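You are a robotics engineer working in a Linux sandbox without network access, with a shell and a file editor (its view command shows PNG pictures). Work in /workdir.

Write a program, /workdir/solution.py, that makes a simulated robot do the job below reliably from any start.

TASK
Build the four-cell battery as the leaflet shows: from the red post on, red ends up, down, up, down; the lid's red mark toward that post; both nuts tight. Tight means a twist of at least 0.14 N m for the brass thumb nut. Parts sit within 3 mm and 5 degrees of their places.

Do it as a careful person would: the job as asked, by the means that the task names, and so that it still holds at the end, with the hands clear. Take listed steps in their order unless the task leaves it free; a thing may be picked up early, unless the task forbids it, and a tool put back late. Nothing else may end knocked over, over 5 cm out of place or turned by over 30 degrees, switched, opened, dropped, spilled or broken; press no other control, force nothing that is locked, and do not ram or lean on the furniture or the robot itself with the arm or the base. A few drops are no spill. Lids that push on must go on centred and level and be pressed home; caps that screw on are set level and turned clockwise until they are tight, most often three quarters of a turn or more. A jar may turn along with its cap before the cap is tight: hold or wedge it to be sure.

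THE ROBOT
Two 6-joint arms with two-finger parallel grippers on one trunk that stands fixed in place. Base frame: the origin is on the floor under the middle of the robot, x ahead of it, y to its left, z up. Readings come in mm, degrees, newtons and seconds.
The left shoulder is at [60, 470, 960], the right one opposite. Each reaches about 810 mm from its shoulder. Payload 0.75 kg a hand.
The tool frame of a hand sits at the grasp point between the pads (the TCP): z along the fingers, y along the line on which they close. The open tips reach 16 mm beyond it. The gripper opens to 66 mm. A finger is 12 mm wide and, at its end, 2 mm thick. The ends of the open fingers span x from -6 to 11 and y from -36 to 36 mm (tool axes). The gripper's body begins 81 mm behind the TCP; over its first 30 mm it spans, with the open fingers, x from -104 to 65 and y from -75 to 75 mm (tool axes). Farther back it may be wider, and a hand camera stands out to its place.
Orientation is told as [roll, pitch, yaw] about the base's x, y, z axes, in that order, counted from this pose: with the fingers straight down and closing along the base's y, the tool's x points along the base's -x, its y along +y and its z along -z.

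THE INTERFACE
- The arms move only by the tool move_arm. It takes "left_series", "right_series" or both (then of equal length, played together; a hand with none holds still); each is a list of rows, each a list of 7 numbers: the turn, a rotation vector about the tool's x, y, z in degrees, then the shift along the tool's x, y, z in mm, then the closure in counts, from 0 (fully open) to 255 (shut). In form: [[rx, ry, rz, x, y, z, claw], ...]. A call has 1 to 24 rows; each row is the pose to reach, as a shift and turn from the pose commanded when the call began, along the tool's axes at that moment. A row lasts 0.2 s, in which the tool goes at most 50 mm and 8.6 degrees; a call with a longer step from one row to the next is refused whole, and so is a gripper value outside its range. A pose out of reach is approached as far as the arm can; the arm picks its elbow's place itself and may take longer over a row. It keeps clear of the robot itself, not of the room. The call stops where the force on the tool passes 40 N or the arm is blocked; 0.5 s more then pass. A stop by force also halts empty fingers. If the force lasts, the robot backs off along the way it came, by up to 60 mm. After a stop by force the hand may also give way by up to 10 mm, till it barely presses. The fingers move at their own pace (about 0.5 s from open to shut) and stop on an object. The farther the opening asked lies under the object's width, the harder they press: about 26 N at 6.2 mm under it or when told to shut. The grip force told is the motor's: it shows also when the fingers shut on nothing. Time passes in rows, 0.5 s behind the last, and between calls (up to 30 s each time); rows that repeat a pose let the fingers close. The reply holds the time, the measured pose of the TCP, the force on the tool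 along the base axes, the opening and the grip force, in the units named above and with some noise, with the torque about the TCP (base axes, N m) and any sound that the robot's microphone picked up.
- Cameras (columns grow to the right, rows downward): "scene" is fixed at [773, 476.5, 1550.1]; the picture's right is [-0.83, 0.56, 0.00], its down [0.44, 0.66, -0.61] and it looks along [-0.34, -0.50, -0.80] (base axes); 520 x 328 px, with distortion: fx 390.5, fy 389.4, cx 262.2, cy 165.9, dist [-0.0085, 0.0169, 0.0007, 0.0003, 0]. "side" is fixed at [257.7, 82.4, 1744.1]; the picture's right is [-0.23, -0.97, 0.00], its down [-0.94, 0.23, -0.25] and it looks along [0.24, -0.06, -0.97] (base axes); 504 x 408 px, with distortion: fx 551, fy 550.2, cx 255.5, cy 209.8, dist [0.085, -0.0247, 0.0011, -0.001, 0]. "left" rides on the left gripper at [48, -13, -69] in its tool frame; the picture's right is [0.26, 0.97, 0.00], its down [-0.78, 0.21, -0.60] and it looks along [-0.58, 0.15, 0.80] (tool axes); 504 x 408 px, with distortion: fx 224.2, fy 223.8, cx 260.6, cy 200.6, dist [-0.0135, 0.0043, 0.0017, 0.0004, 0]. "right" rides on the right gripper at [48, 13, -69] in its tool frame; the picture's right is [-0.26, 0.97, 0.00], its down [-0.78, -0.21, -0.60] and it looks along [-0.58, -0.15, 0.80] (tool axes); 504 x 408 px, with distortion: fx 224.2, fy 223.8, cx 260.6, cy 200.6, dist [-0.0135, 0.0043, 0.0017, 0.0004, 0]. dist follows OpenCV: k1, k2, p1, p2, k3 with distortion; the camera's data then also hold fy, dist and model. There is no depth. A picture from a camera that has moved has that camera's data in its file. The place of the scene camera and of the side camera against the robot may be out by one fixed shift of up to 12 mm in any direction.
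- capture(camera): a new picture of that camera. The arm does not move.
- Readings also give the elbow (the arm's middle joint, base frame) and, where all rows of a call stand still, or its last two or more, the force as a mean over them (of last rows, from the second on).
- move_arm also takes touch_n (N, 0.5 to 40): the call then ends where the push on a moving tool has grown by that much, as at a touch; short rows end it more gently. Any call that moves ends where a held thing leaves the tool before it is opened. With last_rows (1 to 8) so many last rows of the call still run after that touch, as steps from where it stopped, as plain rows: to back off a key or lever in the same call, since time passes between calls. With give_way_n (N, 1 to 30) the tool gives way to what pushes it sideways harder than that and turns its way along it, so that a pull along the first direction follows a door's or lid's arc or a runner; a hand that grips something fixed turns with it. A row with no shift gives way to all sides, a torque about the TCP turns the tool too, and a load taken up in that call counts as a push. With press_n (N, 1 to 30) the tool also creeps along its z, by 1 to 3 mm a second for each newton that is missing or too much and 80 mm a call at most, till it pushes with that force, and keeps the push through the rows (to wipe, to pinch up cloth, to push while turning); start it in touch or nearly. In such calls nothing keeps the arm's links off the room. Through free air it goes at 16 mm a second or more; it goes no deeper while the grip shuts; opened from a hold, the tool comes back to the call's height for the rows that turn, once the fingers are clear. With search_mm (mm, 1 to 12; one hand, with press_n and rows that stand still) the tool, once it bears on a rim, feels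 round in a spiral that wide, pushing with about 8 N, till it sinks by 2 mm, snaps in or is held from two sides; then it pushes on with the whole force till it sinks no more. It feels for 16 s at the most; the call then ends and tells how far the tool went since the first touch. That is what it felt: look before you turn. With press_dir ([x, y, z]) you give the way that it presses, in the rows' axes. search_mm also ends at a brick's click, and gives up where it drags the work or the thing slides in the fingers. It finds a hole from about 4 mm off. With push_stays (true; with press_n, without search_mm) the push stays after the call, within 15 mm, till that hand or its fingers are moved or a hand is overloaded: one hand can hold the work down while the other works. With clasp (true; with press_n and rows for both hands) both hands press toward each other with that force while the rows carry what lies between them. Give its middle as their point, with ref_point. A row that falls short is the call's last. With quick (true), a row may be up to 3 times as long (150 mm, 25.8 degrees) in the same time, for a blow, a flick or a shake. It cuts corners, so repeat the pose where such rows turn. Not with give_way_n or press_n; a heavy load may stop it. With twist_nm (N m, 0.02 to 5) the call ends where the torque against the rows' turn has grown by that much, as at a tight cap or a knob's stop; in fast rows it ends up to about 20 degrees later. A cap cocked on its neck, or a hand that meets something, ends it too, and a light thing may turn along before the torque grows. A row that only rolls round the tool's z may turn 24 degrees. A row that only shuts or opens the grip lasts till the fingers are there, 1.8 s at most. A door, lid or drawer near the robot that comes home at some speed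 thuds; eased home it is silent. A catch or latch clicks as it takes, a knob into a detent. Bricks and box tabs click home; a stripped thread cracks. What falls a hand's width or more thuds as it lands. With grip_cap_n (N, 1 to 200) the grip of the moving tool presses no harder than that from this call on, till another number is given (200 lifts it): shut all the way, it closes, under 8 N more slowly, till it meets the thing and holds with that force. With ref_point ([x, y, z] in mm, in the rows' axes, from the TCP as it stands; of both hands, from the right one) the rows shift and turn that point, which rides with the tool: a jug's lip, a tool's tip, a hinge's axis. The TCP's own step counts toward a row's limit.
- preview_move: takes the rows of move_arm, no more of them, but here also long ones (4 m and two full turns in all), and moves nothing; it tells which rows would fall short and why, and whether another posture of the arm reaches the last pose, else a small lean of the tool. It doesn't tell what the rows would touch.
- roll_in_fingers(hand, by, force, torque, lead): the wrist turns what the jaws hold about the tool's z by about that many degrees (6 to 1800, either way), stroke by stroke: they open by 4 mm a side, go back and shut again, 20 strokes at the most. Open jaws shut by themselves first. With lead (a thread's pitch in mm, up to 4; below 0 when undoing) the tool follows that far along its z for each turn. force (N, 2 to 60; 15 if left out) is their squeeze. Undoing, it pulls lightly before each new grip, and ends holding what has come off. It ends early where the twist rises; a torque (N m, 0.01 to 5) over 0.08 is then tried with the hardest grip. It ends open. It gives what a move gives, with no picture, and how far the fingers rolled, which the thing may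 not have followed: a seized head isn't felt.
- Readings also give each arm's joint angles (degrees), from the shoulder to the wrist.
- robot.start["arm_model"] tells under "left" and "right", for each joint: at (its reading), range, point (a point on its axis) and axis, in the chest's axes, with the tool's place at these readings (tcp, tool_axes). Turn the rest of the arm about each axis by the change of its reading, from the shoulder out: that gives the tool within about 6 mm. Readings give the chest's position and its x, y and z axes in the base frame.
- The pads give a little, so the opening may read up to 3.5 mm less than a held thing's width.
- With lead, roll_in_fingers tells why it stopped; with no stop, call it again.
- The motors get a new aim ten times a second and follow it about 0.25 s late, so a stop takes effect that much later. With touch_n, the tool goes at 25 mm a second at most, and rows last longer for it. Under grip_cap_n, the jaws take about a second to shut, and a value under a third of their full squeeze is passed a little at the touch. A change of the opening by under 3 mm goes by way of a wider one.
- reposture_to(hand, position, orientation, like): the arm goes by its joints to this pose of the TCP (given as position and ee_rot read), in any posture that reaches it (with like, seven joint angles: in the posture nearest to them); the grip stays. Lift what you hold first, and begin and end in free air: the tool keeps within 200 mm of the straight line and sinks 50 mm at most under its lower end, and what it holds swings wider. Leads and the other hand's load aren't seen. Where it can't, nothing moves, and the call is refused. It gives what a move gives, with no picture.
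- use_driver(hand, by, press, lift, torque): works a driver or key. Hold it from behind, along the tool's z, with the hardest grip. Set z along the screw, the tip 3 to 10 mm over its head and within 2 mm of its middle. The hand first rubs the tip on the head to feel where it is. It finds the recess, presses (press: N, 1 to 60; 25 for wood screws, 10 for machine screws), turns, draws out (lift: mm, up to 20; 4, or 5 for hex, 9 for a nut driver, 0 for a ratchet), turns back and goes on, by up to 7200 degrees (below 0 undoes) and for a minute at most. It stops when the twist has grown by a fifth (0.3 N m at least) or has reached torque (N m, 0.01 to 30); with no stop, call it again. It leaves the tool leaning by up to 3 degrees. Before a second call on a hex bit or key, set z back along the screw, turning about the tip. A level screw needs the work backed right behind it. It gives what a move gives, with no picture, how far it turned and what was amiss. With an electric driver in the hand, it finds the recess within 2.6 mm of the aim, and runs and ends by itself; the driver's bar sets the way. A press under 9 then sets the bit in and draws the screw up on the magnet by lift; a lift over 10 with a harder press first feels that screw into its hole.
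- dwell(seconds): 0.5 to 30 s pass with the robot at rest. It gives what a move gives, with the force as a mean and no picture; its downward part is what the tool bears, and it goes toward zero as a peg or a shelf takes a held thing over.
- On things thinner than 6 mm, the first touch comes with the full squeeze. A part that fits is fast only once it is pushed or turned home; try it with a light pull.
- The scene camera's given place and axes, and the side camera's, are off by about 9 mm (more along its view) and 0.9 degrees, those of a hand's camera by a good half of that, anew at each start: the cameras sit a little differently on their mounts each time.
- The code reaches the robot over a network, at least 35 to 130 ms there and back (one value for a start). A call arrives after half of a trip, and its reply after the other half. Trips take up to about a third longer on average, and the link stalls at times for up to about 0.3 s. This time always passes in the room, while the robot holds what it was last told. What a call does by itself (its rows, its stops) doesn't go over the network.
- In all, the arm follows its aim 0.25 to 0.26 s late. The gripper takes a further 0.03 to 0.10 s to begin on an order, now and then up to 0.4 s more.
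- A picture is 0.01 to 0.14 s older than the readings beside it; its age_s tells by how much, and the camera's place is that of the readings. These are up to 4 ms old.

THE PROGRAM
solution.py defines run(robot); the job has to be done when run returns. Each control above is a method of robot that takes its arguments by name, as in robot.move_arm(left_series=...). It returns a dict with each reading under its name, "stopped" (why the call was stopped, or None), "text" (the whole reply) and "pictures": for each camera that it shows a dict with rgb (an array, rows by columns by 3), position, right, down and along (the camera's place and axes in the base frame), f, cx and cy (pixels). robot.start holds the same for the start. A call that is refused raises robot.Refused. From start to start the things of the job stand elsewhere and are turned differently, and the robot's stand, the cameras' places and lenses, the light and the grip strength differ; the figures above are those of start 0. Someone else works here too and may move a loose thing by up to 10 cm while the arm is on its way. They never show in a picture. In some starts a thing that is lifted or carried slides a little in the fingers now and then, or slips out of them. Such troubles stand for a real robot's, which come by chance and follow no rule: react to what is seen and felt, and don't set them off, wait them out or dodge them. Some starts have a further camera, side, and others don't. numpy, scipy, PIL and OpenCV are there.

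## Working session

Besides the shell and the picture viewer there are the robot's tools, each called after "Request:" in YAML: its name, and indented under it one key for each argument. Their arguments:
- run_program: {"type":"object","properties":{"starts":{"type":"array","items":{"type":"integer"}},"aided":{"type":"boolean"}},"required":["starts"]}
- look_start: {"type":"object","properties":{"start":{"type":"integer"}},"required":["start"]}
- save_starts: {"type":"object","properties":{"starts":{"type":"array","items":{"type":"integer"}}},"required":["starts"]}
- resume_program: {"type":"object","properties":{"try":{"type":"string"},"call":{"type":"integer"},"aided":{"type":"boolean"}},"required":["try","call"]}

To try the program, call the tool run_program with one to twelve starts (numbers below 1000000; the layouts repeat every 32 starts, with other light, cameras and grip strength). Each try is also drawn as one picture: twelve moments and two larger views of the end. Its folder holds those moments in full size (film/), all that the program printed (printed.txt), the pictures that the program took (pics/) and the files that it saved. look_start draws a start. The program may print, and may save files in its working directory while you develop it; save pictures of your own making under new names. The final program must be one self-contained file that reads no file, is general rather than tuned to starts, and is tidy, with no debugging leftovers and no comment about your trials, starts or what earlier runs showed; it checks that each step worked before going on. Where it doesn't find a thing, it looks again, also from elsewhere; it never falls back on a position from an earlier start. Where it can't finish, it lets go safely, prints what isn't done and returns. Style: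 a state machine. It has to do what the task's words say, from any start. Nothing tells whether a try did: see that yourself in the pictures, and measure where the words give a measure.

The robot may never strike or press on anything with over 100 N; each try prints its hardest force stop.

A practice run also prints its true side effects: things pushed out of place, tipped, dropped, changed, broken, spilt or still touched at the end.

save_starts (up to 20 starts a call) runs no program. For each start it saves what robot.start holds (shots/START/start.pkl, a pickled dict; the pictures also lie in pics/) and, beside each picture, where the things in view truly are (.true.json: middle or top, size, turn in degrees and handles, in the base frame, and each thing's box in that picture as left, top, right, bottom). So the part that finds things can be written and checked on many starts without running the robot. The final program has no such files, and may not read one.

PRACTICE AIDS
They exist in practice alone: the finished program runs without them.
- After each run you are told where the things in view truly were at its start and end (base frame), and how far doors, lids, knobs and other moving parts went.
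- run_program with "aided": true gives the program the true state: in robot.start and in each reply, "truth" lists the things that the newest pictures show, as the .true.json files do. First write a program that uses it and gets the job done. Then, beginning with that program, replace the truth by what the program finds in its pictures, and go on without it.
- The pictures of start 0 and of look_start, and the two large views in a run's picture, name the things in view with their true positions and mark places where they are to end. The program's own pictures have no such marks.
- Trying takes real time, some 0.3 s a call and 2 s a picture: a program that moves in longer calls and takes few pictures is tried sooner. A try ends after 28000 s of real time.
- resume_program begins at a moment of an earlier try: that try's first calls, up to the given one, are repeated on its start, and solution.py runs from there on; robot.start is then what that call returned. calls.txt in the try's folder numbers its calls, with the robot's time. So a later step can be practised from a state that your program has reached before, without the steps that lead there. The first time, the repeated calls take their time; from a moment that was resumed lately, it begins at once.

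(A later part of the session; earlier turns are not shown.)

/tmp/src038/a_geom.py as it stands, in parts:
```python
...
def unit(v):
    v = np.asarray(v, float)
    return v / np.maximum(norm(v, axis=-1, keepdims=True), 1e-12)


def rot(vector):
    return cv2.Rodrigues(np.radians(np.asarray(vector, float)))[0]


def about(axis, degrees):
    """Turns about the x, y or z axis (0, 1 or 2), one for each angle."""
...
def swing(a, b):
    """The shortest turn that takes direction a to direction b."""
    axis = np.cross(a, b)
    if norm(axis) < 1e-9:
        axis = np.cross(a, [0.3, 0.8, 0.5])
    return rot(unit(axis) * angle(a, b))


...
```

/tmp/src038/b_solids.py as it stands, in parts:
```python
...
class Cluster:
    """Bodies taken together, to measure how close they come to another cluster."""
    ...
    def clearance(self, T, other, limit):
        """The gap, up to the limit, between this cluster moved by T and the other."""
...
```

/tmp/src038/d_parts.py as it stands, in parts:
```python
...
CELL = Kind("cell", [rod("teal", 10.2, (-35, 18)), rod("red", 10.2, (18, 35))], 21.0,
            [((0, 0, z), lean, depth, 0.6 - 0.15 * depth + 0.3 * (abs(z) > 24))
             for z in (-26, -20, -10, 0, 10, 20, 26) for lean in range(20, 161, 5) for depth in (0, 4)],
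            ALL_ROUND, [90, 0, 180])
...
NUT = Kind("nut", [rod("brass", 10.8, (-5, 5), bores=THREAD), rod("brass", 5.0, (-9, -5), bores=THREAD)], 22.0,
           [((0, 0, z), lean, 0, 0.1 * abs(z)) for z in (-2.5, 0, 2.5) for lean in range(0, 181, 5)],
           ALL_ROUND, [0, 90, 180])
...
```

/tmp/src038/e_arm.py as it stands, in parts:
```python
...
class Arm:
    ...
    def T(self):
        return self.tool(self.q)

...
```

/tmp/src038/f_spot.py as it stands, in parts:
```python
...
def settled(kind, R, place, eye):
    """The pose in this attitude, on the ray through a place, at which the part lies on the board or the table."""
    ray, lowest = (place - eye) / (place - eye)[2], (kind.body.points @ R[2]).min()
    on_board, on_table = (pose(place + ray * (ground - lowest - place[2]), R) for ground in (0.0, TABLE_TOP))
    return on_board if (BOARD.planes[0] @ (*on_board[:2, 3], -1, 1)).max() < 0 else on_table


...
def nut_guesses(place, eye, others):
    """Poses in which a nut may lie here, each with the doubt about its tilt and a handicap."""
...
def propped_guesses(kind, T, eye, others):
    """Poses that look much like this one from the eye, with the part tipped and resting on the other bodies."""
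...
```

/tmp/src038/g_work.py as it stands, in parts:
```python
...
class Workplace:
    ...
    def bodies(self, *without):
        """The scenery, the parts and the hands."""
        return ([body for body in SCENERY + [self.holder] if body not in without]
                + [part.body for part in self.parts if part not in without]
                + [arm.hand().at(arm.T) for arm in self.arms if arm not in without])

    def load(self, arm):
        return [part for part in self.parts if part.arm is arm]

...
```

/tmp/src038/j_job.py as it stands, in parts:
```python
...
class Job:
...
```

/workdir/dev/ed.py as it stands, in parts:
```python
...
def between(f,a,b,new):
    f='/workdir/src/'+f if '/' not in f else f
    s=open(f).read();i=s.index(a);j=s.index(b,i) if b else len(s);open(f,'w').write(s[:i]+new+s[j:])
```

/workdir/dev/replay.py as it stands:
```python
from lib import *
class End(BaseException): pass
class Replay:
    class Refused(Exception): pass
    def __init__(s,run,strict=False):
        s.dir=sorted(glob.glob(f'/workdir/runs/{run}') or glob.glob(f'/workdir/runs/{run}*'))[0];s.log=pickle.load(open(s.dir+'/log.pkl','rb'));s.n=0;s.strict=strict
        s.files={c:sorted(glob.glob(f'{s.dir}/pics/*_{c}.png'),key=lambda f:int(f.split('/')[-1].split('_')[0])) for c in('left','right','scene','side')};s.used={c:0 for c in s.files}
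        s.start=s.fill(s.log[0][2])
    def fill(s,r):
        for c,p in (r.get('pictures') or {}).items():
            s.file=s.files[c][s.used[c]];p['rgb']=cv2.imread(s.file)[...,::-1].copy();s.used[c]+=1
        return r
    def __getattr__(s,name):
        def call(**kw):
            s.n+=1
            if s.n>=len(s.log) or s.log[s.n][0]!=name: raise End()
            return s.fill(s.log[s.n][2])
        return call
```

```bash
cd /workdir; cat src/g_work.py
```

```text
# ----------------------------------------------------------------------------
# The workplace: what is known of it, and the moves and looks that all steps use.
# ----------------------------------------------------------------------------
class Part:
    """A loose part: it lies at a pose, on the ground or propped on other things, or an arm holds it with a grip."""

    def __init__(self, kind, T, merit=0.0, propped=False):
        self.kind, self.lying, self.merit, self.propped, self.arm, self.grip = kind, T, merit, propped, None, None

    @property
    def T(self):
        return self.arm.T @ inv(self.grip) if self.arm else self.lying

    @T.setter
    def T(self, T):
        self.lying = T
        if self.arm:
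            self.grip = inv(T) @ self.arm.T

    @property
    def place(self):
        return self.T[:3, 3]

    @property
    def body(self):
        return self.kind.body.at(self.T)

    def pass_to(self, arm):
        T, self.arm, self.propped = self.T, arm, False
        self.T = T

    def like(self, goal):
        """Of the poses that are as good as the goal, the nearest."""
        T = self.T
        if self.kind.round:
            return pose(goal[:3, 3], swing(T[:3, 2], goal[:3, 2]) @ T[:3, :3])
        return min(goal @ self.kind.turns, key=lambda like: norm(difference(like, T)))


class Workplace:
    def __init__(self, robot):
        self.robot, self.calibration, self.readings = robot, Calibration(), dict(robot.start)
        self.arms = [Arm(robot, side, self.calibration, self.readings) for side in SIDES]
        self.holder, self.parts, self.seated, self.attempts = HOLDER.at(np.eye(4)), [], {}, []

    def other(self, arm):
        return self.arms[arm is self.arms[0]]

    def shoulder(self, arm):
        return apply(inv(self.calibration.bench()), SHOULDERS[arm.side])

    def nearest(self, place):
        return sorted(self.arms, key=lambda arm: norm(self.shoulder(arm) - place))

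    def bodies(self, *without):
        """The scenery, the parts and the hands."""
        return ([body for body in SCENERY + [self.holder] if body not in without]
                + [part.body for part in self.parts if part not in without]
                + [arm.hand().at(arm.T) for arm in self.arms if arm not in without])

    def load(self, arm):
        return [part for part in self.parts if part.arm is arm]

    def router(self, arm):
        held = self.load(arm)
        load = [arm.hand()] + [part.kind.body.at(inv(part.grip)) for part in held]
        return Router(arm, load, self.bodies(arm, *held))

    def travel(self, arm, T, short=False):
        """Go to a pose by a free way, or stop short of it where the way gets tight."""
        way = self.router(arm).way(arm.q, np.clip(arm.joints(T), JOINT_LOW, JOINT_HIGH))
        if not way:
            raise Trouble(f"the {arm.side} arm has no free way")
        way = way[:-1] if short else way
        arm.follow(paced(arm, way, 40.0 if self.load(arm) else 55.0) or way[-1:])
        if np.abs(way[-1] - arm.q).max() > 4:
            arm.take_up(arm.q)
            raise Trouble(f"the {arm.side} arm did not get where it should")

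    def park(self, arm):
        outward = np.sign(SHOULDERS[arm.side][1])
        rest = inverse(arm.side, pose((330, 300 * outward, 1010), about(2, -30 * outward) @ DOWN))
        if np.abs(rest - arm.q).max() > 5:
            self.travel(arm, arm.tool(rest))

    def withdraw(self, arm):
        """Get the hand out of a tight place, straight back if it is empty and straight up if not."""
        if arm.shut and not self.load(arm):
            arm.open_to(arm.opening + 10)
        for _ in range(5):
            if not self.router(arm).free(arm.q):
                arm.follow(arm.line(raised(arm.T, 20) if self.load(arm) else raised(backed(arm.T, 20), 6), 4.0))

    def picture(self, camera):
        return View(self.robot.capture(camera=camera)["pictures"][camera])

    def seek_bench(self, view):
        """The pose at which the picture has the bench, if it shows it anywhere."""
        hands, best = [arm.hand().at(arm.T) for arm in self.arms], (0.45, None)
        for T in BENCH_PATTERN.sightings(view, ((-240, 240), (-340, 340)), hands, 3):
            T = raised(T, -10)
            fit = view.fit([HOLDER.at(T), BOARD.at(T)], [TABLE.at(T), LEAFLET.at(T)] + hands, T[:3, 3],
                           spread(5, 5, 5, 1.8, 1.8, 2.5))
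            if fit.share > best[0] and fit.count > 40:
                best = (fit.share, fit.move @ T)
        return best[1]

    def place_bench(self, camera):
        """Place the bench roughly by this camera as it is told; tells whether its picture shows the bench."""
        view, bench = self.picture(camera), self.calibration.bench()
        view.T = inv(bench) @ view.told
        T = self.seek_bench(view)
        if T is not None:
            self.calibration.state[Calibration.BENCH] = [*(bench @ T)[:3, 3], heading((bench @ T)[:3, 0])]
        return T is not None

    def look(self, arm, afresh=False):
        """A picture from this hand, with its camera placed by holder and board, or else by a wider search for the pack."""
        view, marks = self.picture(arm.side), [self.holder, BOARD, CHOCKS]
        bars = [part for part in self.seated.values() if not part.kind.round]
        camera = functools.partial(self.calibration.camera, arm.side, arm.q)
        for play, fewest, parts in ((1.0, 20, []), (3.0, 40, bars)):
            self.calibration.forget_play(arm.side, play)
            view.T = camera()
            found = self.seek_bench(view) if afresh else None
            fit = self.calibration.observe(view, camera, marks + [part.body for part in parts],
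                                           self.bodies(*marks, *parts), arm.T[:3, 3], 0.4, fewest,
                                           None if found is None else inv(found) @ view.T)
            if afresh or (fit.share > 0.4 and fit.count > fewest):
                break
        view.share, view.hands = fit.share, [arm.hand().at(arm.T) for arm in self.arms]
        return view

    def learn_mount(self, arm, views):
        """Place the camera on its hand by the finger tips, where the pictures agree on it; tells whether they do."""
        backdrop = [Body([box("table", (-900, 900), (-900, 900), (100, 110))])]
        shots = [(copy.copy(view), [view.hands[self.arms.index(arm)].at(np.eye(4))]) for view in views]
        mount, options = functools.partial(self.calibration.mount, arm.side), []

        def tried(view, fingers, T, doubt):
            view.T, place = T, Calibration.MOUNT[arm.side]
            fit = view.fit(fingers, backdrop, PINCH, doubt * self.calibration.prior[place, place])
            return fit.share, inv(fit.move) @ T

        for shot in shots:
            T = tried(*shot, mount(), 1.0)[1]
            options.append((np.mean([tried(*other, T, 0.01)[0] ** 0.5 for other in shots]) ** 2, T))
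        share, T = max(options, key=lambda option: option[0])
        for view, fingers in shots if share > 0.35 else []:
            self.calibration.observe(view, mount, fingers, backdrop, PINCH, 0.25, 20, T)
        return share > 0.35

    def loose(self, kind=None):
        return [part for part in self.parts
                if kind in (None, part.kind) and not part.arm and part not in self.seated.values()]

    def note(self, view):
        """Bring the loose parts up to date: drop those that the picture refutes, and add those that it shows."""
        for part in self.loose():
            merit = appraise(part.kind, part.T, [view], self.bodies(part, *self.arms), spread(4, 4, 3, 4, 4, 4))[0]
            if merit is not None and merit < LEAST_MERIT[part.kind] - 0.45 and norm(part.place - view.eye) < 330:
                self.parts.remove(part)
        finds = [part for part in self.loose() if not part.propped]
        self.parts = [part for part in self.parts if part not in finds]
        fixed = self.bodies(*self.arms)
        hiders = [body for body in fixed if body not in (TABLE, BOARD, CHOCKS)] + view.hands
        for kind in {seat.kind for seat in SEATS if seat not in self.seated}:
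            for T in PATTERNS[kind].sightings(view, PARTS_AREA, hiders, 8 if kind.round else 5):
                T = settled(kind, T[:3, :3], T[:3, 3], view.eye)
                merit, T = appraise(kind, T, [view], fixed, lying_doubt(T[:3, 3], view.eye, 6))
                if merit is not None and merit > LEAST_MERIT[kind]:
                    finds.append(Part(kind, levelled(kind, T, view.eye), merit + 40 / norm(T[:3, 3] - view.eye)))
        for part in sorted(finds, key=lambda part: (part.kind is NUT, -part.merit)):
            flat = [other.body for other in self.loose() if not other.propped]
            if not any(overlap(part.body, body) for body in [FRAME] + flat):
                self.parts.append(part)

    def seek_propped(self, kind, views):
        """Search the pictures for a part that leans or lies on other things, as after a fall."""
        others, options, best = self.bodies(*self.arms), [], (LEAST_MERIT_PROPPED, None)
        props = [FRAME, self.holder] + [part.body for part in self.parts]
        for view in views:
            for T in PATTERNS[kind].sightings(view, PARTS_AREA, [LEAFLET] + view.hands, 4, props):
                options += [(likeness(view, kind.body.at(guess), others) or 0.0, guess, view)
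                            for guess in propped_guesses(kind, T, view.eye, others)]
        for _, T, view in sorted(options, key=lambda option: -option[0])[:16]:
            near = [other for other in views if other is not view and norm(other.eye - T[:3, 3]) < 300]
            merit, T = appraise(kind, T, [view] + near, others, lying_doubt(T[:3, 3], view.eye, 8))
            if merit is not None and merit > best[0]:
                best = (merit, T)
        if best[1] is not None:
            self.parts.append(Part(kind, best[1], best[0], propped=True))

    def successor(self, part):
        """The loose part that has taken this one's place in the list, or else this one, put back."""
        for other in sorted(self.loose(part.kind), key=lambda other: other is not part):
            if overlap(part.body, other.body):
                return other
        self.parts.append(part)
        return part

    def examine(self, part, views, seat):
        """Settle how a loose part lies, on the ground or over its seat; tells whether the pictures show it."""
        kind, others, best = part.kind, self.bodies(part, *self.arms), (LEAST_MERIT[part.kind] - 0.15, None)
        guesses = [(part.T, 5, 0.0)]
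        if part.propped:
            guesses += [(T, 8, 0.05) for T in propped_guesses(kind, part.T, views[0].eye, others)]
        elif overlap(part.body, FRAME):
            home = self.holder.T @ seat.T
            guesses += [(part.like(raised(home, height)), 3, 0.0) for height in (0, seat.rest, *seat.catches)]
            guesses += [(raised(home, -4) @ pose(R=about(0, 180)), 3, 0.0)] * (kind is NUT)
        elif kind is NUT:
            guesses = nut_guesses(part.place, views[0].eye, others)
        for T, tilt, handicap in guesses:
            merit, T = appraise(kind, T, views, others, lying_doubt(T[:3, 3], views[0].eye, tilt), closely=True)
            if merit is not None and merit - handicap > best[0]:
                best = (merit - handicap, levelled(kind, T, views[-1].eye))
        if best[1] is not None:
            part.T = best[1]
        return best[1] is not None

    def refind(self, part):
        """Find a part that may have slid or swung in the fingers."""
        arm, view, others = part.arm, self.look(part.arm), self.bodies(part)
        pinch, closing, best = apply(arm.T, PINCH), arm.T[:3, 1], (12, part.T)
        for slid, swung in itertools.product((0, 9, 18), (0, 12, -12, 25, -25, 45, -45)):
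            T = turn(swung * closing, pinch) @ raised(part.T, -slid)
            fit = fitted(part.kind, T, view, others, spread(4, 4, 4, 5, 5, 5))[0]
            between = not part.kind.round or norm(apply(inv(fit.move @ T), pinch)[:2]) < 7
            if between and fit.share > 0.35 and fit.count * fit.share > best[0]:
                best = (fit.count * fit.share, fit.move @ T)
        part.T = best[1]

    def follow_shift(self, part, view):
        """Tells whether the part has been shifted lengthwise, which leaves most of its edges in place, and follows it."""
        others, options = self.bodies(part), []
        for steps in range(-4, 5) if part.kind is not NUT else ():
            T = pose(steps * POCKETS[1] * part.kind.length(part.T)) @ part.T
            fit = fitted(part.kind, T, view, others, spread(3.5, 3.5, 2, 2, 2, 3))[0]
            options.append((fit.count * fit.share * (1.0 if steps else 1.2), fit.share, fit.move @ T))
        _, share, T = max(options, key=lambda option: option[0], default=(0, 0, part.T))
        shifted = share > 0.55 and abs((T[:3, 3] - part.place) @ part.kind.length(T)) > 9
        part.T = T if shifted else part.T
        return shifted

    def refit(self, part, view, covariance, least=0.35):
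        """Correct the part's pose from a picture; gives the fit if the picture bears it out."""
        fit = fitted(part.kind, part.T, view, self.bodies(part), covariance)[0]
        if fit.share > least:
            part.T = fit.move @ part.T
            return fit
        return None

    def refit_holder(self, view):
        """Follow the holder, with what is seated on it, within its play; tells whether it may still stand there."""
        play = spread(0.5, 0.5, 0.01, 0.01, 0.01, 0.25)
        pack = [self.holder] + [part.body for part in self.seated.values()]
        fit = view.fit(pack, self.bodies(self.holder, *self.seated.values()), np.zeros(3), play, np.eye(4))
        if fit.share > 0.4:
            for thing in [self.holder, *self.seated.values()]:
                thing.T = fit.move @ thing.T
        return fit.share > 0.15 or fit.total < 150

    def measure(self, part, arms):
        """Find the part against the holder in pictures from these hands; tells whether they show both."""
        covariance, seen = spread(2, 2, 2, 3, 3, 3), False
        for arm in arms:
            view = self.look(arm)
            if not self.refit_holder(view):
                return False
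            fit = self.refit(part, view, covariance)
            if fit:
                covariance, seen = fit.covariance + view.covariance + spread(*[0.15] * 6), True
        return seen

    def check_grip(self, part):
        """See how a held part sits in the fingers now."""
        view = self.look(part.arm)
        self.follow_shift(part, view)
        if not (self.refit_holder(view) and self.refit(part, view, spread(2, 2, 2, 3, 3, 3))):
            self.refind(part)

    def watch(self, arm, points, distance, elevation, aside=0.0, later=(), margin=24.0):
        """Bring the hand's camera to where it sees these points; tells whether there is such a place.

        The wish is to look from the shoulder's direction, turned aside by so many degrees.
        """
        azimuth = heading(self.shoulder(arm) - points.mean(0)) + aside
        bodies, hand = self.bodies(arm) + list(later), arm.hand()
        obstacles, cluster, lens = Cluster(bodies), Cluster([hand]), View(self.robot.start["pictures"][arm.side])
        router, options = self.router(arm), []
        for cost, tool in vantages(arm, points.mean(0), distance, elevation, azimuth):
            if cost >= (options[-1][0] if len(options) == 5 else 20.0):
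                break
            if cluster.clearance(tool, obstacles, margin) >= margin:
                lens.T = tool @ self.calibration.mount(arm.side)
                uv = lens.project(points)
                depth = lens.trace([hand.at(tool)] + bodies, uv)[0]
                seen = (lens.within(uv, 12) & (depth > norm(points - lens.eye, axis=1) - 8)).mean()
                if seen > 0.3:
                    options = sorted(options + [(cost + 12 * (1 - seen), tool)], key=lambda option: option[0])[:5]
        for _, tool in options:
            if router.way(arm.q, arm.joints(tool)):
                self.travel(arm, tool)
                return True
        return False
```

```bash
cd /workdir; cat src/i_hands.py; cat dev/build.py
```

```text
# ----------------------------------------------------------------------------
# Handling: taking a part, passing it on, and setting it into its seat.
# ----------------------------------------------------------------------------
def holding(arm, kind):
    return -3.5 < arm.opening - kind.width < 1.5


def close_on(arm, part):
    """Shut the fingers and check that they have the part's width between them."""
    arm.open_to(0, grip_cap_n=200)
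    if not holding(arm, part.kind):
        raise Trouble(f"the fingers closed to {arm.opening} mm, not on the {part.kind.name}")
    part.pass_to(arm)


def approach(work, arm, part, grip, gap=TAKE_GAP):
    """Bring the open fingers round the part, looking at it on the way; one that is seated need not show well."""
    arm.open_to(part.kind.width + gap)
    work.travel(arm, backed(part.T @ grip))
    seated = part in work.seated.values()
    doubt = spread(*([2] * 6 if part.arm else (2, 2, 0.8, 0.5, 0.5, 2) if seated else (3, 3, 1.3, 1.5, 1.5, 2)))
    for distance in (22.0, 0.0):
        view = work.look(arm)
        if work.follow_shift(part, view) or not (work.refit(part, view, doubt) or seated):
            raise Trouble(f"the {part.kind.name} is not where it was seen")
        arm.glide(backed(part.T @ grip, distance), within=1.2)
        doubt = doubt / 4


def pick(work, arm, part, tool):
    work.attempts.append(tool)
    approach(work, arm, part, inv(part.T) @ tool)
    close_on(arm, part)
    arm.glide(raised(arm.T, 25), within=4)
    work.attempts.pop()
    work.check_grip(part)


def let_go(arm, part, gap):
    """Open the fingers and draw them off the part."""
    tool = arm.T
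    if part.arm is arm:
        part.pass_to(None)
    arm.open_to(part.kind.width + gap)
    arm.glide(tool, within=1.5)
    arm.glide(backed(tool, 20), 4.0)
    arm.glide(backed(tool), 8.0)


def hand_over(work, part, held_out, taken):
    giver, taker = part.arm, work.other(part.arm)
    work.park(taker)
    work.travel(giver, held_out)
    work.check_grip(part)
    approach(work, taker, part, taken)
    close_on(taker, part)
    let_go(giver, part, LEAVE_GAP)
    work.park(giver)
    work.check_grip(part)


def lay_down(work, part, course):
    """Lay the held part on a free spot from which its course is good."""
    arm, tool = part.arm, course.resting(part.arm, part.grip)[1]
    if tool is None:
        raise Trouble(f"there is no place to lay the {part.kind.name} down")
    spot = tool @ inv(part.grip)
    work.park(work.other(arm))
    work.travel(arm, raised(tool, 25))
    work.check_grip(part)
    arm.glide(raised(spot, 6) @ part.grip, 4.0, within=2.0)
    for _ in range(4):
        if part.place[2] > spot[2, 3] + 0.5:
            arm.follow(arm.line(raised(spot, -1.5) @ part.grip, 1.75), free=False, sinking=True)
    let_go(arm, part, TAKE_GAP)


def rub(part, middle, radius):
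    """Bear lightly on what the part has caught on, and weave about this pose so that it drops in."""
    arm, beat = part.arm, np.arange(1, 17)
    swell = radius * np.minimum(1, np.minimum(beat, 16 - beat) / 2)
    across, along, twist = (swell * np.sin(2 * np.pi * beat / period + radius * 5) for period in (5.6, 9.0, 7.0))
    twist *= 0 if part.kind.round else 0.5
    outward = arm.outward
    tools = [motion(np.r_[a * np.cross(Z, outward) + b * outward, c * Z], middle[:3, 3]) @ middle @ part.grip
             for a, b, c in zip(across, along, twist)]
    arm.follow(arm.joints(np.array(tools)), free=False, push=arm.give(part.place, -(0.5 + radius / 3) * Z))


def lower(part, goal, rest):
    """Lower the part to this height over the goal; tells whether it got there."""
    arm, radii, lowest = part.arm, [1.0, 1.5, 1.2, 2.0, 1.5, 2.5], rest + 0.8

    def height():
        return part.place[2] - goal[2, 3]

    for _ in range(20):
        before = height()
        wanted = max(lowest, before - 6.0)
        arm.follow(arm.line(raised(goal, wanted) @ part.grip, 1.75), free=False, sinking=True)
        if height() < rest + 2.5 or before - 1.5 < height() < 6:
            return True
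        if wanted == lowest > rest - 3:
            lowest -= 2.0
        elif height() > before - 1.5:
            if not radii:
                break
            rub(part, raised(goal, height() - 2.0), radii.pop(0))
    return False


def insert(work, part, seat, leave):
    """Set the held part into its seat; gives the arms whose cameras see it there."""
    arm, watcher = part.arm, work.other(part.arm)
    tool = leave.best(arm, part.grip)[1]
    if tool is None:
        raise Trouble(f"the {part.kind.name} cannot be set in as it is held")
    target, entry = tool @ inv(part.grip), seat.catches[0]
    work.attempts.append(tool)
    work.park(watcher)
    work.travel(arm, raised(tool, entry + 12), short=True)
    watcher.open_to(FULL_OPENING)
    corners = apply(raised(target, entry), part.kind.body.points[::9])
    sideways = heading(arm.outward) + 90 * np.sign(arm.outward[1]) - heading(work.shoulder(watcher))
    later = [arm.hand().at(raised(tool, height)) for height in (0, entry)] + [arm.hand().at(backed(tool))]
    eyes = [arm, watcher] if work.watch(watcher, corners, 140, 35, sideways, later) else [arm]
    for _ in range(3):
        for above in (8.0, 4.5):
            if not work.measure(part, eyes):
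                raise Trouble(f"the {part.kind.name} and the holder are not seen as they should be")
            goal = work.holder.T @ target
            arm.glide(raised(goal, entry + above) @ part.grip, 4.0, within=2.0)
        if lower(part, goal, seat.rest):
            return eyes
        arm.glide(raised(arm.T, max(3.0, entry + 4 - part.place[2] + goal[2, 3])), 2.0)
    raise Trouble(f"the {seat.name} does not go in")


NUT_PITCH, NUT_SQUEEZE, BEARING_TWIST, TEST_TWIST = 0.8, 27.0, 0.12, 0.17


class Stroke:
    """The longest turn that a hand can give a nut about its post, from one azimuth down to another."""

    LONGEST, STEP, GAP, LIFTS = 180, 5, 15.0, (4.0, 8.0, 12.0, 13.0)

    def __init__(self, arms, place, obstacles):
        obstacles, azimuths = Cluster(obstacles), np.arange(0, 360, self.STEP)
        best = -np.inf
        for arm, lean, side in itertools.product(arms, np.arange(0, 61, 2.5), (90, -90)):
            grip = pose(2.0 * Z, about(0, -lean) @ about(2, side) @ DOWN) @ pose(0.5 * Z - PINCH)
            tools = pose(place, about(2, azimuths)) @ grip
            q = arm.joints(tools)
            strains = strain(q)
            good = (strains < 1.3) & (q[:, 2] > 50) & (np.abs(q - np.roll(q, 1, 0)).max(1) < 25)
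            if good.sum() * self.STEP <= best:
                continue
            hand = hand_cluster(arm.side, NUT.width + self.GAP)
            good[good] = [hand.clearance(T, obstacles, 3) >= 2 for T in tools[good]]
            for low in np.flatnonzero(good):
                count = np.argmin(np.r_[np.roll(good, -low)[:self.LONGEST // self.STEP + 1], False])
                length = self.STEP * (count - 1)
                merit = length * (1 - 0.3 * np.roll(strains, -low)[:count].mean()) - 0.1 * lean
                if merit > max(best, 15):
                    best, self.arm, self.grip, self.low, self.high = merit, arm, grip, azimuths[low], azimuths[low] + length
        if best < 0:
            raise Trouble("no hand can turn the nut")
        self.place = place

    def tool(self, azimuth):
        return pose(self.place, about(2, azimuth)) @ self.grip

    def azimuth(self):
        middle = (self.low + self.high) / 2
        return middle + wrap(heading(self.arm.T[:3, 1]) - heading(self.tool(middle)[:3, 1]))

    def path(self, goal, step):
        start = self.azimuth()
        return self.tool(np.linspace(start, goal, int(abs(goal - start) / step) + 2)[1:])

    def regrip(self, skip=0.0):
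        """Open, go back to about the beginning of the stroke with the finger tips well above the lid, and shut again."""
        arm, start, goal = self.arm, self.azimuth(), self.high - min(skip, (self.high - self.low) / 3)
        arm.open_to(NUT.width + self.GAP)
        if abs(goal - start) > 3:
            up = [raised(self.tool(start), lift) for lift in self.LIFTS]
            down = [raised(self.tool(goal), self.LIFTS[-1] - lift) for lift in self.LIFTS]
            arm.follow(arm.joints(np.array([*up, *raised(self.path(goal, 7.0), self.LIFTS[-1]), *down])))
        if norm(difference(arm.T, self.tool(goal))[:3]) > 1.6:
            arm.glide(self.tool(goal), within=1.5)
        arm.open_to(0, grip_cap_n=NUT_SQUEEZE)
        if not holding(arm, NUT):
            raise Trouble(f"the fingers closed to {arm.opening} mm, not on the nut")

    def turn(self, degrees, step, **options):
        """Turn clockwise, within the stroke; gives how far, and whether the twist has stopped the hand."""
        arm, start = self.arm, self.azimuth()
        level = (arm.T @ inv(self.grip))[2, 3] - self.place[2]
        try:
            arm.follow(arm.joints(raised(self.path(max(self.low, start - degrees), step), level)), free=False,
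                       push=arm.give(self.place, -1.2 * Z), **options)
        except Trouble:
            if "torque" not in (arm.readings["stopped"] or ""):
                raise
        return start - self.azimuth(), bool(arm.readings["stopped"])

    def run_down(self):
        """Spin the nut down by one stroke; gives how far, and whether it has come to bear."""
        self.regrip()
        turned, stopped = self.turn(self.LONGEST, 7.0, twist_nm=BEARING_TWIST)
        if turned < 10 and not stopped:
            raise Trouble("the hand does not turn")
        self.place[2] = max(self.place[2] - NUT_PITCH * turned / 360, NUT_SEAT)
        return turned, stopped

    def tighten(self):
        """Twist the nut until the pads slip, and test it; tells whether it has stood the test's twist twice."""
        passed = 0
        for test in range(7):
            if test % 3 < 2:
                self.regrip()
                self.turn(35, 3.5)
            self.regrip(11.0 * (test % 3))
            passed += self.turn(40, 3.5, twist_nm=TEST_TWIST)[1]
            if passed == 2:
                return True
        return False


import sys,glob
s=''.join(open(f).read() for f in sorted(glob.glob('/workdir/src/*.py'))).rstrip()+'\n'
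if len(sys.argv)>1:
    s+='\n\n'+open('/workdir/dev/recorder.py').read()+''.join(open(f).read() for f in sys.argv[1:])
open('/workdir/solution.py','w').write(s)
```

```bash
cd /workdir/dev; cat g1.py; cat z0.py | head -70; cat ed.py; cat pv.py
```

```text
"""replay one survey with the present source and show what seek_propped finds"""
from rp import *
old=Workplace.seek_propped;a0=lib.appraise
def seek(self,kind,views):
    t=time.process_time()
    def ap(kind,T,vs,o,c,closely=False):
        m,T2=a0(kind,T,vs,o,c,closely);pr('   ',lib.desc(Part(kind,T)),'->',lib.desc(Part(kind,T2,m or 0)),[round(a0(kind,T2,[v],o,spread(1,1,1,1,1,1))[0] or 0,2) for v in vs]) if os.environ.get('V') else 0;return m,T2
    lib.appraise=ap;old(self,kind,views);lib.appraise=a0
    pr(kind.name,'cpu %.0f'%(time.process_time()-t),[lib.desc(p) for p in self.parts if p.propped]);raise End()
Workplace.seek_propped=seek
Part.propped=False
for n in sys.argv[2:]:
    R,job=at(sys.argv[1],int(n)+1);R.log=Replay(sys.argv[1]).log
    try: job.run()
    except End: pass
import io as _io
TRACE=[];CPS={}
def f1(v): return '['+' '.join(f'{x:.1f}' for x in v)+']'
def f0(v): return '['+' '.join(f'{x:.0f}' for x in v)+']'
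def desc(p): return f'{p.kind.name[0]}{f0(p.place)}t{angle(p.T[:3,2],Z):.0f}y{heading(p.T[:3,2] if p.kind.round else p.T[:3,0]):.0f}m{p.merit:.2f}'
def _globs(robot):
    G={'robot':robot}
    for k in (CELL,SPACER,LID,NUT): G[k.name]=k
    for s in SEATS: G['seat '+s.name]=s
    for n in 'TABLE BOARD CHOCKS LEAFLET TRANSMITTER FRAME'.split(): G[n]=globals()[n]
    for n in 'Job Workplace Arm Calibration Part Body Solid Course Site Cluster'.split(): G[n]=globals()[n]
    return G
def freeze(job):
    G={id(v):k for k,v in _globs(job.work.robot).items()}
    class P(_pickle.Pickler):
        def persistent_id(s,o): return G.get(id(o))
    r=job.work.readings;pics=r.pop('pictures',None);tr=r.pop('truth',None);course=job.course;job.course=None
    lens={k:{a:b for a,b in p.items() if a!='rgb'} for k,p in job.work.robot.start['pictures'].items()}
    f=_io.BytesIO();P(f).dump((job,lens,CHANCE.bit_generator.state));job.course=course
    return f.getvalue()
def thaw(robot,data):
    G=_globs(robot)
    class U(_pickle.Unpickler):
        def persistent_load(s,k): return G[k]
    job,lens,CHANCE.bit_generator.state=U(_io.BytesIO(data)).load()
    robot.start['pictures']={k:dict(p,rgb=np.zeros((408,504,3),np.uint8)) for k,p in lens.items()}
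    return job
def ncall(robot): return getattr(robot,'n',None) or len(robot.log)-1
def spy():
    g=globals()
    def state(name):
        old=getattr(Job,name)
        def new(self):
            R=self.work.robot
            print(f'\n#{name} c{ncall(R)} t{self.work.readings["time"]:.0f}',self.seat.name if self.seat and name in('inspect',) else '',end=' ')
            if name in('inspect','screw_down','review','survey'):
                try: CPS[ncall(R)]=(name,freeze(self))
                except Exception as e: print('nofreeze',repr(e)[:80],end=' ')
            t=_time.process_time()
            try: return old(self)
            except Trouble:
                print(f'\n!!c{ncall(R)}',end=' ');raise
            finally:
                if _time.process_time()-t>25: print(f'(cpu {_time.process_time()-t:.0f})',end=' ')
                if name=='survey': print(*[desc(p) for p in self.work.loose()],end=' ')
                if name=='inspect' and self.part: print('->',desc(self.part),end=' ')
                if name=='book': print('holder',f1(difference(np.eye(4),self.work.holder.T)[[0,1,5]]),end='')
        new.__name__=name;setattr(Job,name,new)
    for n in 'find_bench calibrate survey inspect take carry regrasp set_in book screw_down review recover give_up clear report'.split(): state(n)
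    fo=Arm.follow;l0=lower;r0=Workplace.refit;k0=Workplace.look;s0=Job.sitting;t0=Stroke.turn;p0=pick;w0=Workplace.watch;i0=Stroke.__init__
    def follow(self,path,free=True,push=0.,**o):
        fo(self,path,free,push,**o)
        if TRACE:
            part,goal=TRACE;d=difference(goal,part.T);want=self.tool(path[-1])@inv(part.grip)
            print('','RUB' if np.any(push) else f'{want[2,3]-goal[2,3]:.0f}',f1(d[:3]),end='')
    def refit(self,part,view,cov,least=.35):
        T=part.T;fit=r0(self,part,view,cov,least);d=difference(T,part.T)
        print(f'f{fit.share:.2f}/{norm(d[:3]):.1f}mm{norm(d[3:]):.0f}d' if fit else 'fNO',end=' ');return fit
    def look(self,arm,afresh=False):
        v=k0(self,arm,afresh);print(f'{arm.side[0].upper()}{ncall(self.robot)}:{v.share:.2f}',end=' ');return v
    def lower_(part,goal,end):
        TRACE[:]=[part,goal];print('\n  LOWER',f1(difference(goal,part.T)),lean(part.arm.T),part.arm.side,f'q{part.arm.q[2]:.0f}',end='')
        try: return l0(part,goal,end)
        finally: TRACE[:]=[];print('\n  ',end='')
    def sitting(self,part,seat):
        r=s0(self,part,seat)
        if r or overlap(part.body,FRAME): print('sit' if r else 'NOSIT',f1(self.miss(part,seat)),end=' ')
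        return r
    def turn_(self,deg,step,**o):
        r=t0(self,deg,step,**o);print(f'{r[0]:.0f}'+('S' if r[1] else ''),end=' ');return r
def sub(f,a,b,n=1):
    f='/workdir/src/'+f if '/' not in f else f
    s=open(f).read();assert s.count(a)>=1,(f,a);open(f,'w').write(s.replace(a,b) if n==0 else s.replace(a,b,n))
def between(f,a,b,new):
    f='/workdir/src/'+f if '/' not in f else f
    s=open(f).read();i=s.index(a);j=s.index(b,i) if b else len(s);open(f,'w').write(s[:i]+new+s[j:])
"""pv.py RUN n...: raw pictures of calls"""
from replay import *
R=Replay(sys.argv[1]);want=list(map(int,sys.argv[2:]));ims=[];labels=[]
for n,e in enumerate(R.log[1:],1):
    for c in (e[2].get('pictures') or {}):
        if n in want: ims.append((255*(cv2.imread(R.files[c][R.used[c]])/255)**.7).astype(np.uint8));labels.append(f'{n} {c}')
        R.used[c]+=1
mont(ims,'/workdir/pics/a.png',int(os.environ.get('C',3)),float(os.environ.get('S',.85)),labels)
```

```bash
cd /workdir; for s in 147 153 157; do echo "=== $s"; tr '\n' ' ' < runs/038_start$s/out.txt | grep -o '#[a-z_]* c[0-9]*\|!!c[0-9]*\|SEEK[^#!]*\|DROP' | tr '\n' ' ' | cut -c1-2500 | sed 's/.*DROP//' ; echo; done
```

```text
=== 147
 !!c418 #recover c418 #inspect c422 SEEK lid   !!c426 #recover c426 #survey c428 SEEK lid   !!c456 #recover c456 #survey c457 SEEK lid   !!c477 #recover c477 #survey c478 SEEK lid   !!c503 #recover c503 #survey c506 SEEK lid   !!c524 #recover c524 #survey c525 SEEK lid   !!c548 #recover c548 #survey c549 SEEK lid   !!c569 #give_up c569 #clear c569 #report c572 

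=== 153
 !!c272 #recover c272 #survey c274 SEEK cell   !!c293 #recover c293 #survey c294 SEEK cell   !!c323 #recover c323 #survey c325 SEEK cell   !!c346 #recover c346 #survey c347 SEEK cell   !!c374 #recover c374 #survey c377 SEEK cell   !!c394 #recover c394 #survey c395 SEEK cell   !!c421 #recover c421 #survey c422 SEEK cell   !!c442 #give_up c442 #clear c442 #report c444 

=== 157
 !!c320 #recover c320 #survey c322 SEEK spacer   !!c347 #recover c347 #survey c348 SEEK spacer   !!c366 #recover c366 #survey c367 SEEK spacer   !!c391 #recover c391 #survey c395 SEEK spacer   !!c414 #recover c414 #survey c415 SEEK spacer   !!c437 #recover c437 #survey c438 SEEK spacer   !!c459 #recover c459 #survey c462 SEEK spacer   !!c486 #give_up c486 #clear c486 #report c487 
```

```bash
cd /workdir/dev; export OMP_NUM_THREADS=1; for s in 147:418:460 153:272:300 157:320:350; do IFS=: read a b c <<<$s; echo $a; python3 - <<E
import re
t=open('/workdir/runs/038_start$a/out.txt').read()
print([m for m in re.findall(r'[LR](\d+):([\d.]+)',t) if $b<int(m[0])<$c])
E
done
```

```text
147
[('426', '0.53'), ('431', '0.75'), ('436', '0.63'), ('440', '0.89'), ('444', '1.00'), ('449', '0.90'), ('453', '0.80'), ('456', '0.80'), ('459', '0.69')]
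153
[('277', '0.91'), ('281', '0.65'), ('283', '0.74'), ('285', '0.00'), ('287', '0.53'), ('289', '0.86'), ('293', '0.73'), ('297', '0.83')]
157
[('324', '0.84'), ('329', '0.19'), ('333', '0.85'), ('337', '0.94'), ('341', '0.84'), ('344', '0.62'), ('347', '0.83')]
```

```bash
cd /workdir/dev; export OMP_NUM_THREADS=1; S=0.7 python3 pv.py 038_start147 426 440 449 && cp ../pics/a.png ../pics/a1.png; S=0.7 python3 pv.py 038_start153 281 283 289 && cp ../pics/a.png ../pics/a2.png; S=0.7 python3 pv.py 038_start157 329 333 341 && cp ../pics/a.png ../pics/a3.png; python3 - <<E
import cv2,numpy as np
a=[cv2.imread(f'/workdir/pics/a{i}.png') for i in (1,2,3)]
cv2.imwrite('/workdir/pics/a.png',np.vstack(a))
E
```

```text
(no output)
```

View /workdir/pics/a.png

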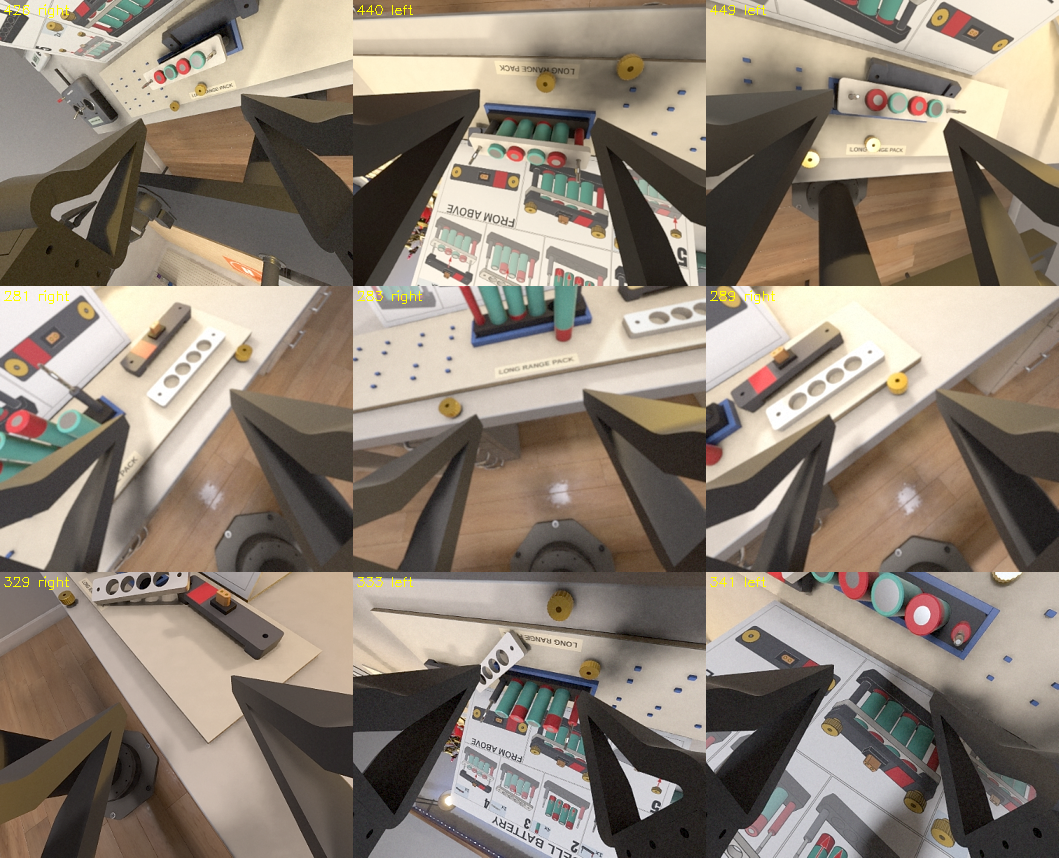

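```bash
cd /workdir/dev; export OMP_NUM_THREADS=1; python3 - <<'E'
from ed import *
between('f_spot.py','def propped_guesses','def lying_doubt','''def propped_guesses(kind, T, eye, others):
    """Poses that look much like this one from the eye, with the part on end, or tipped and resting on other bodies."""
    place, length = T[:3, 3], kind.length(T)
    ray, props = unit(place - eye), Cluster(others)
    if kind is NUT:
        guesses = [guess[0] for guess in nut_guesses(place, eye, others)]
    else:
        guesses = [settled(kind, about(0, tilt), place, eye) for tilt in (0, 180) if kind is CELL]
        for tip, roll in itertools.product(range(-60, 61, 15), (0,) if kind.round else (0, 25, -25)):
            tipped = rot(tip * unit(np.cross(ray, length))) @ length
            level = tipped * (1, 1, 0)
            R = rot(roll * tipped) @ swing(level, tipped) @ swing(length, level) @ T[:3, :3]
            guesses.append(settled(kind, R, place, eye))
    for guess in guesses:
        while kind.cluster.clearance(guess, props, 0) < -1.5:
            guess[:3, 3] -= 2.5 * ray
    return guesses


''')
E
(timeout 500 python3 g1.py 038_start153 274 294 325 > /tmp/o1 2>&1 &  timeout 500 python3 g1.py 038_start153 347 377 395 > /tmp/o2 2>&1; wait); grep -a cpu /tmp/o1 /tmp/o2 | cut -c1-200; tail -3 /tmp/o1 | cut -c1-300
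```

```text
/tmp/o1:cell cpu 7 ['c[-36 -41 36]t179y-17m1.16']
/tmp/o1:cell cpu 6 ['c[-35 -40 34]t179y-17m1.24']
/tmp/o1:cell cpu 8 []
/tmp/o2:cell cpu 6 ['c[-35 -40 34]t179y-1m1.25']
/tmp/o2:cell cpu 7 ['c[-35 -39 35]t179y-19m1.16']
/tmp/o2:cell cpu 6 ['c[-35 -40 34]t179y-2m1.37']
cell cpu 7 ['c[-36 -41 36]t179y-17m1.16']
cell cpu 6 ['c[-35 -40 34]t179y-17m1.24']
cell cpu 8 []
```

```bash
cd /workdir/dev; ls; cat recorder.py; sed -n 70,120p z0.py
```

```text
G.pkl
_cp.py
_cp2.py
_cp3.py
a1.py
a2.py
b1.py
base0.py
build.py
c1.py
c2.py
c3.py
c4.py
c5.py
c6.py
c7.py
cam.py
cp.py
d1.py
d2.py
d3.py
d4.py
d5.py
d6.py
d7.py
d8.py
d9.py
dump.py
ed.py
f2.py
fake.py
fr.py
fr2.py
g1.py
j1.py
j2.py
j3.py
k1.py
k2.py
k3.py
kin.py
l1.py
layouts.py
lib.py
list.py
list2.py
mkcp.py
mont.py
mounts.pkl
n0.py
n1.py
n2.py
n3.py
n4.py
n5.py
n6.py
n7.py
p1.py
p2.py
p3.py
p4.py
p5.py
poses.pkl
pv.py
recorder.py
replay.py
rp.py
s1.py
s10.py
s2.py
s3.py
s4.py
s5.py
s6.py
s7.py
s8.py
s9.py
see.py
t1.py
t10.py
t11.py
t12.py
t13.py
t14.py
t15.py
t16.py
t17.py
t18.py
t19.py
t2.py
t20.py
t21.py
t22.py
t23.py
t24.py
t25.py
t3.py
t4.py
t5.py
t6.py
t7.py
t8.py
t9.py
tr1.py
tr2.py
trunk.pkl
views.py
w1.py
w2.py
w3.py
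w4.py
x0.py
x1.py
x2.py
x2b.py
x3.py
y0.py
y1.py
y2.py
y3.py
z0.py
z1.py
import pickle as _pickle, time as _time
np.set_printoptions(precision=2,suppress=True,linewidth=170)
class Recorder:
    def __init__(s,robot):
        s.robot=robot;s.start=robot.start;s.Refused=robot.Refused;s.log=[('start',{},s.strip(robot.start))]
    def strip(s,r):
        r=dict(r);r.pop('text',None)
        if r.get('pictures'): r['pictures']={k:{a:b for a,b in p.items() if a!='rgb'} for k,p in r['pictures'].items()}
        return r
    def __getattr__(s,name):
        if name=='n': raise AttributeError(name)
        def call(**kw):
            r=getattr(s.robot,name)(**kw);s.log.append((name,kw,s.strip(r)));return r
        return call
    def save(s): _pickle.dump(s.log,open('log.pkl','wb'))
def truth_parts(start):
    T=start['truth'];H=np.array([t for t in T if t['name']=='cell holder'][0]['centre']);H[2]=758.8
    P=[]
    for t in T:
        c=np.array(t['centre'])-H
        if t['name']=='teal cell': P.append(Part(CELL,pose(c,about(0,90))))
        if t['name']=='white spacer': P.append(Part(SPACER,pose(c,about(2,t['yaw']+90)@about(1,-t['tilt']))))
        if t['name']=='grey contact lid': P.append(Part(LID,pose((c[0],c[1],0),about(2,t['yaw']+90))))
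        if t['name']=='brass thumb nut': P.append(Part(NUT,pose(c+2*Z)))
    return H,P
def lean(T): return f'{angle(-T[:3,2],Z):.0f}@{heading(-T[:3,2]):.0f}'
def run(robot):
    import traceback
    import sys
    R=Recorder(robot);t=_time.process_time();out=sys.stdout;sys.stdout=open('out.txt','w',buffering=1)
    try: main(R)
    except Exception: print(traceback.format_exc()[-900:]);print(traceback.format_exc()[-200:],file=out)
    finally:
        sys.stdout=out;R.save();T=open('out.txt').read();print('calls',len(R.log)-1,'cpu',round(_time.process_time()-t),'troubles',T.count('!!'),T[-110:].split('#')[-1])
        r=t0(self,deg,step,**o);print(f'{r[0]:.0f}'+('S' if r[1] else ''),end=' ');return r
    def pick_(work,arm,part,tool):
        print('pick',arm.side,lean(tool),f'q{arm.joints(tool)[2]:.0f}',end=' ');p0(work,arm,part,tool)
    def watch(self,*a,**k):
        r=w0(self,*a,**k)
        if not r: print('NOWATCH',end=' ')
        return r
    def sinit(self,*a):
        i0(self,*a);print(f'stroke {self.arm.side} {self.high-self.low} {angle(-self.grip[:3,2],Z):.0f}',end=' ')
    Arm.follow=follow;Workplace.refit=refit;Workplace.look=look;g['lower']=lower_;Job.sitting=sitting;Stroke.turn=turn_;g['pick']=pick_;Workplace.watch=watch;Stroke.__init__=sinit
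def main(robot):
    spy()
    try:
        if 'CP' in globals():
            job=thaw(robot,CP[1]);first=getattr(job,CP[0]);fb=Job.find_bench
            def once(self): Job.find_bench=fb;return first
            Job.find_bench=once;job.run()
        else: job=Job(robot);job.run()
    finally:
        if not hasattr(robot,'n'): _pickle.dump(CPS,open('cps.pkl','wb'))
```

```bash
cd /workdir/dev; cat mkcp.py; cat cp.py | head -20; sed -n 272,276p ../runs/038_start153/calls.txt | cut -c1-150
```

```text
"""mkcp.py RUN 'scripts' : replay to the end (or call n) and make dev/_cp2.py"""
from replay import *
import builtins,base64;pr=builtins.print
for f in ['recorder']+sys.argv[2].split(): exec(open(f'dev/{f}.py').read())
cp=checkpoint;checkpoint=lambda *a:None
i0=Workplace.__init__
def init(s,r):
    global WW;WW=s;i0(s,r)
Workplace.__init__=init
R=Replay(sys.argv[1]);print=lambda *a,**k:None
if len(sys.argv)>3: R.log=R.log[:int(sys.argv[3])+1]
try: main(R)
except (End,Trouble): pass
os.chdir('/tmp');cp(WW,'x');pr('calls',len(R.log)-1)
open('/workdir/dev/_cp2.py','w').write(f"import base64\nCP=_pickle.loads(base64.b64decode({base64.b64encode(open('cp_x.pkl','rb').read())!r}))\n")
import sys,base64,glob
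f=glob.glob(f'/workdir/runs/{sys.argv[1]}/cp_{sys.argv[2]}.pkl')[0]
import pickle;print('call',pickle.load(open(f,'rb'))['call'])
open('/workdir/dev/_cp.py','w').write(f"import base64\nCP=_pickle.loads(base64.b64decode({base64.b64encode(open(f,'rb').read())!r}))\n")
272 753.5 s move_arm
273 754.7 s move_arm
274 758.5 s move_arm
275 759.6 s move_arm
276 766.2 s move_arm
```

```bash
cd /workdir/dev; export OMP_NUM_THREADS=1; python3 - <<'E'
import pickle,base64
c=pickle.load(open('/workdir/runs/038_start153/cps.pkl','rb'))[274]
open('_cp.py','w').write(f"import base64\nCP=_pickle.loads(base64.b64decode({base64.b64encode(pickle.dumps(c))!r}))\n"+'''
_p=Job.proceed
def proceed(self): return self.clear if len(self.work.seated)>=3 else _p(self)
Job.proceed=proceed
Job.MOST_TROUBLES=5
''')
E
cd ..; python3 dev/build.py dev/z0.py dev/_cp.py
```

```text
(no output)
```

Request:
resume_program:
  try: "038_start153"
  call: 274
  aided: true

```text
start 153: the program ran to its end; ended at 964 s after 66 calls; force stops 0; side effects: none; picture: runs/039_start153/film.png
truly, at the start (base frame, mm): teal cell middle [540.0, 200.0, 769.0], turned 0.0 degrees; teal cell middle [540.0, 95.0, 769.0], turned 0.0 degrees; teal cell middle [600.0, 200.0, 769.0], turned 0.0 degrees; teal cell middle [600.0, 95.0, 769.0], turned 0.0 degrees; white spacer middle [540.0, -225.0, 763.0], turned -90.0 degrees; grey contact lid middle [609.0, -240.0, 774.0], turned -86.0 degrees; brass thumb nut middle [476.0, 65.0, 757.0], turned -122.0 degrees; brass thumb nut middle [489.0, -286.0, 757.0], turned -147.0 degrees; roll stick middle [595.0, 352.0, 816.0], turned to -0.0 degrees (shut -25.0, open 25.0); transmitter power button middle [595.0, 400.0, 792.0], slid to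 -0.0 (shut 0.0, open 2.0); throttle stick middle [583.0, 448.0, 813.0], turned to -25.0 degrees (shut -25.0, open 25.0); radio transmitter middle [618.0, 400.0, 771.0], turned -90.0 degrees; cell holder middle [585.0, -40.0, 807.0], turned -90.0 degrees; cream pack board middle [575.0, -40.0, 758.0], turned -90.0 degrees; arming switch middle [650.0, 468.0, 806.0], turned to -25.0 degrees (shut -25.0, open 25.0)
truly, at the end (base frame, mm): teal cell middle [584.0, -78.0, 799.0], turned 80.0 degrees; teal cell middle [584.0, -29.0, 799.0], turned -113.0 degrees; teal cell middle [584.0, -53.0, 799.0], turned 31.0 degrees; teal cell middle [584.0, -4.0, 799.0], turned 7.0 degrees; white spacer middle [540.0, -225.0, 763.0], turned -90.0 degrees; grey contact lid middle [594.0, -203.0, 774.0], turned -84.0 degrees; brass thumb nut middle [476.0, 65.0, 757.0], turned -122.0 degrees; brass thumb nut middle [489.0, -286.0, 757.0], turned -147.0 degrees; roll stick middle [595.0, 352.0, 816.0], turned to -0.0 degrees (shut -25.0, open 25.0); transmitter power button middle [595.0, 400.0, 792.0], slid to -0.0 (shut 0.0, open 2.0); radio transmitter middle [618.0, 400.0, 771.0], turned -90.0 degrees; cell holder middle [584.0, -41.0, 807.0], turned -90.0 degrees; cream pack board middle [575.0, -40.0, 758.0], turned -90.0 degrees
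truly, parts that move: roll stick turns from -25 (shut) to 25 (open) degrees: -0 at the start, -0 to -0 on the way, -0 at the end; transmitter power button slides from 0 (shut) to 2 (open) mm: -0 at the start, -0 to -0 on the way, -0 at the end; throttle stick turns from -25 (shut) to 25 (open) degrees: -25 at the start, -25 to -25 on the way, -25 at the end; arming switch turns from -25 (shut) to 25 (open) degrees: -25 at the start, -25 to -25 on the way, -25 at the end; top parts cabinet drawer slides from 0 (shut) to 315 (open) mm: 0 at the start, 0 to 0 on the way, 0 at the end; motor bell turns from 0 (shut) to 360 (open) degrees: 0 at the start, 0 to 0 on the way, 0 at the end; pliers handle turns from 0 (shut) to 35 (open) degrees: 0 at the start, 0 to 0 on the way, 0 at the end; tare button slides from 0 (shut) to 2 (open) mm: -0 at the start, -0 to -0 on the way, -0 at the end
calls 66 cpu 68 troubles 0 the black post is not in place; the nut on the red post is not tight; the nut on the black post is not tight.
```

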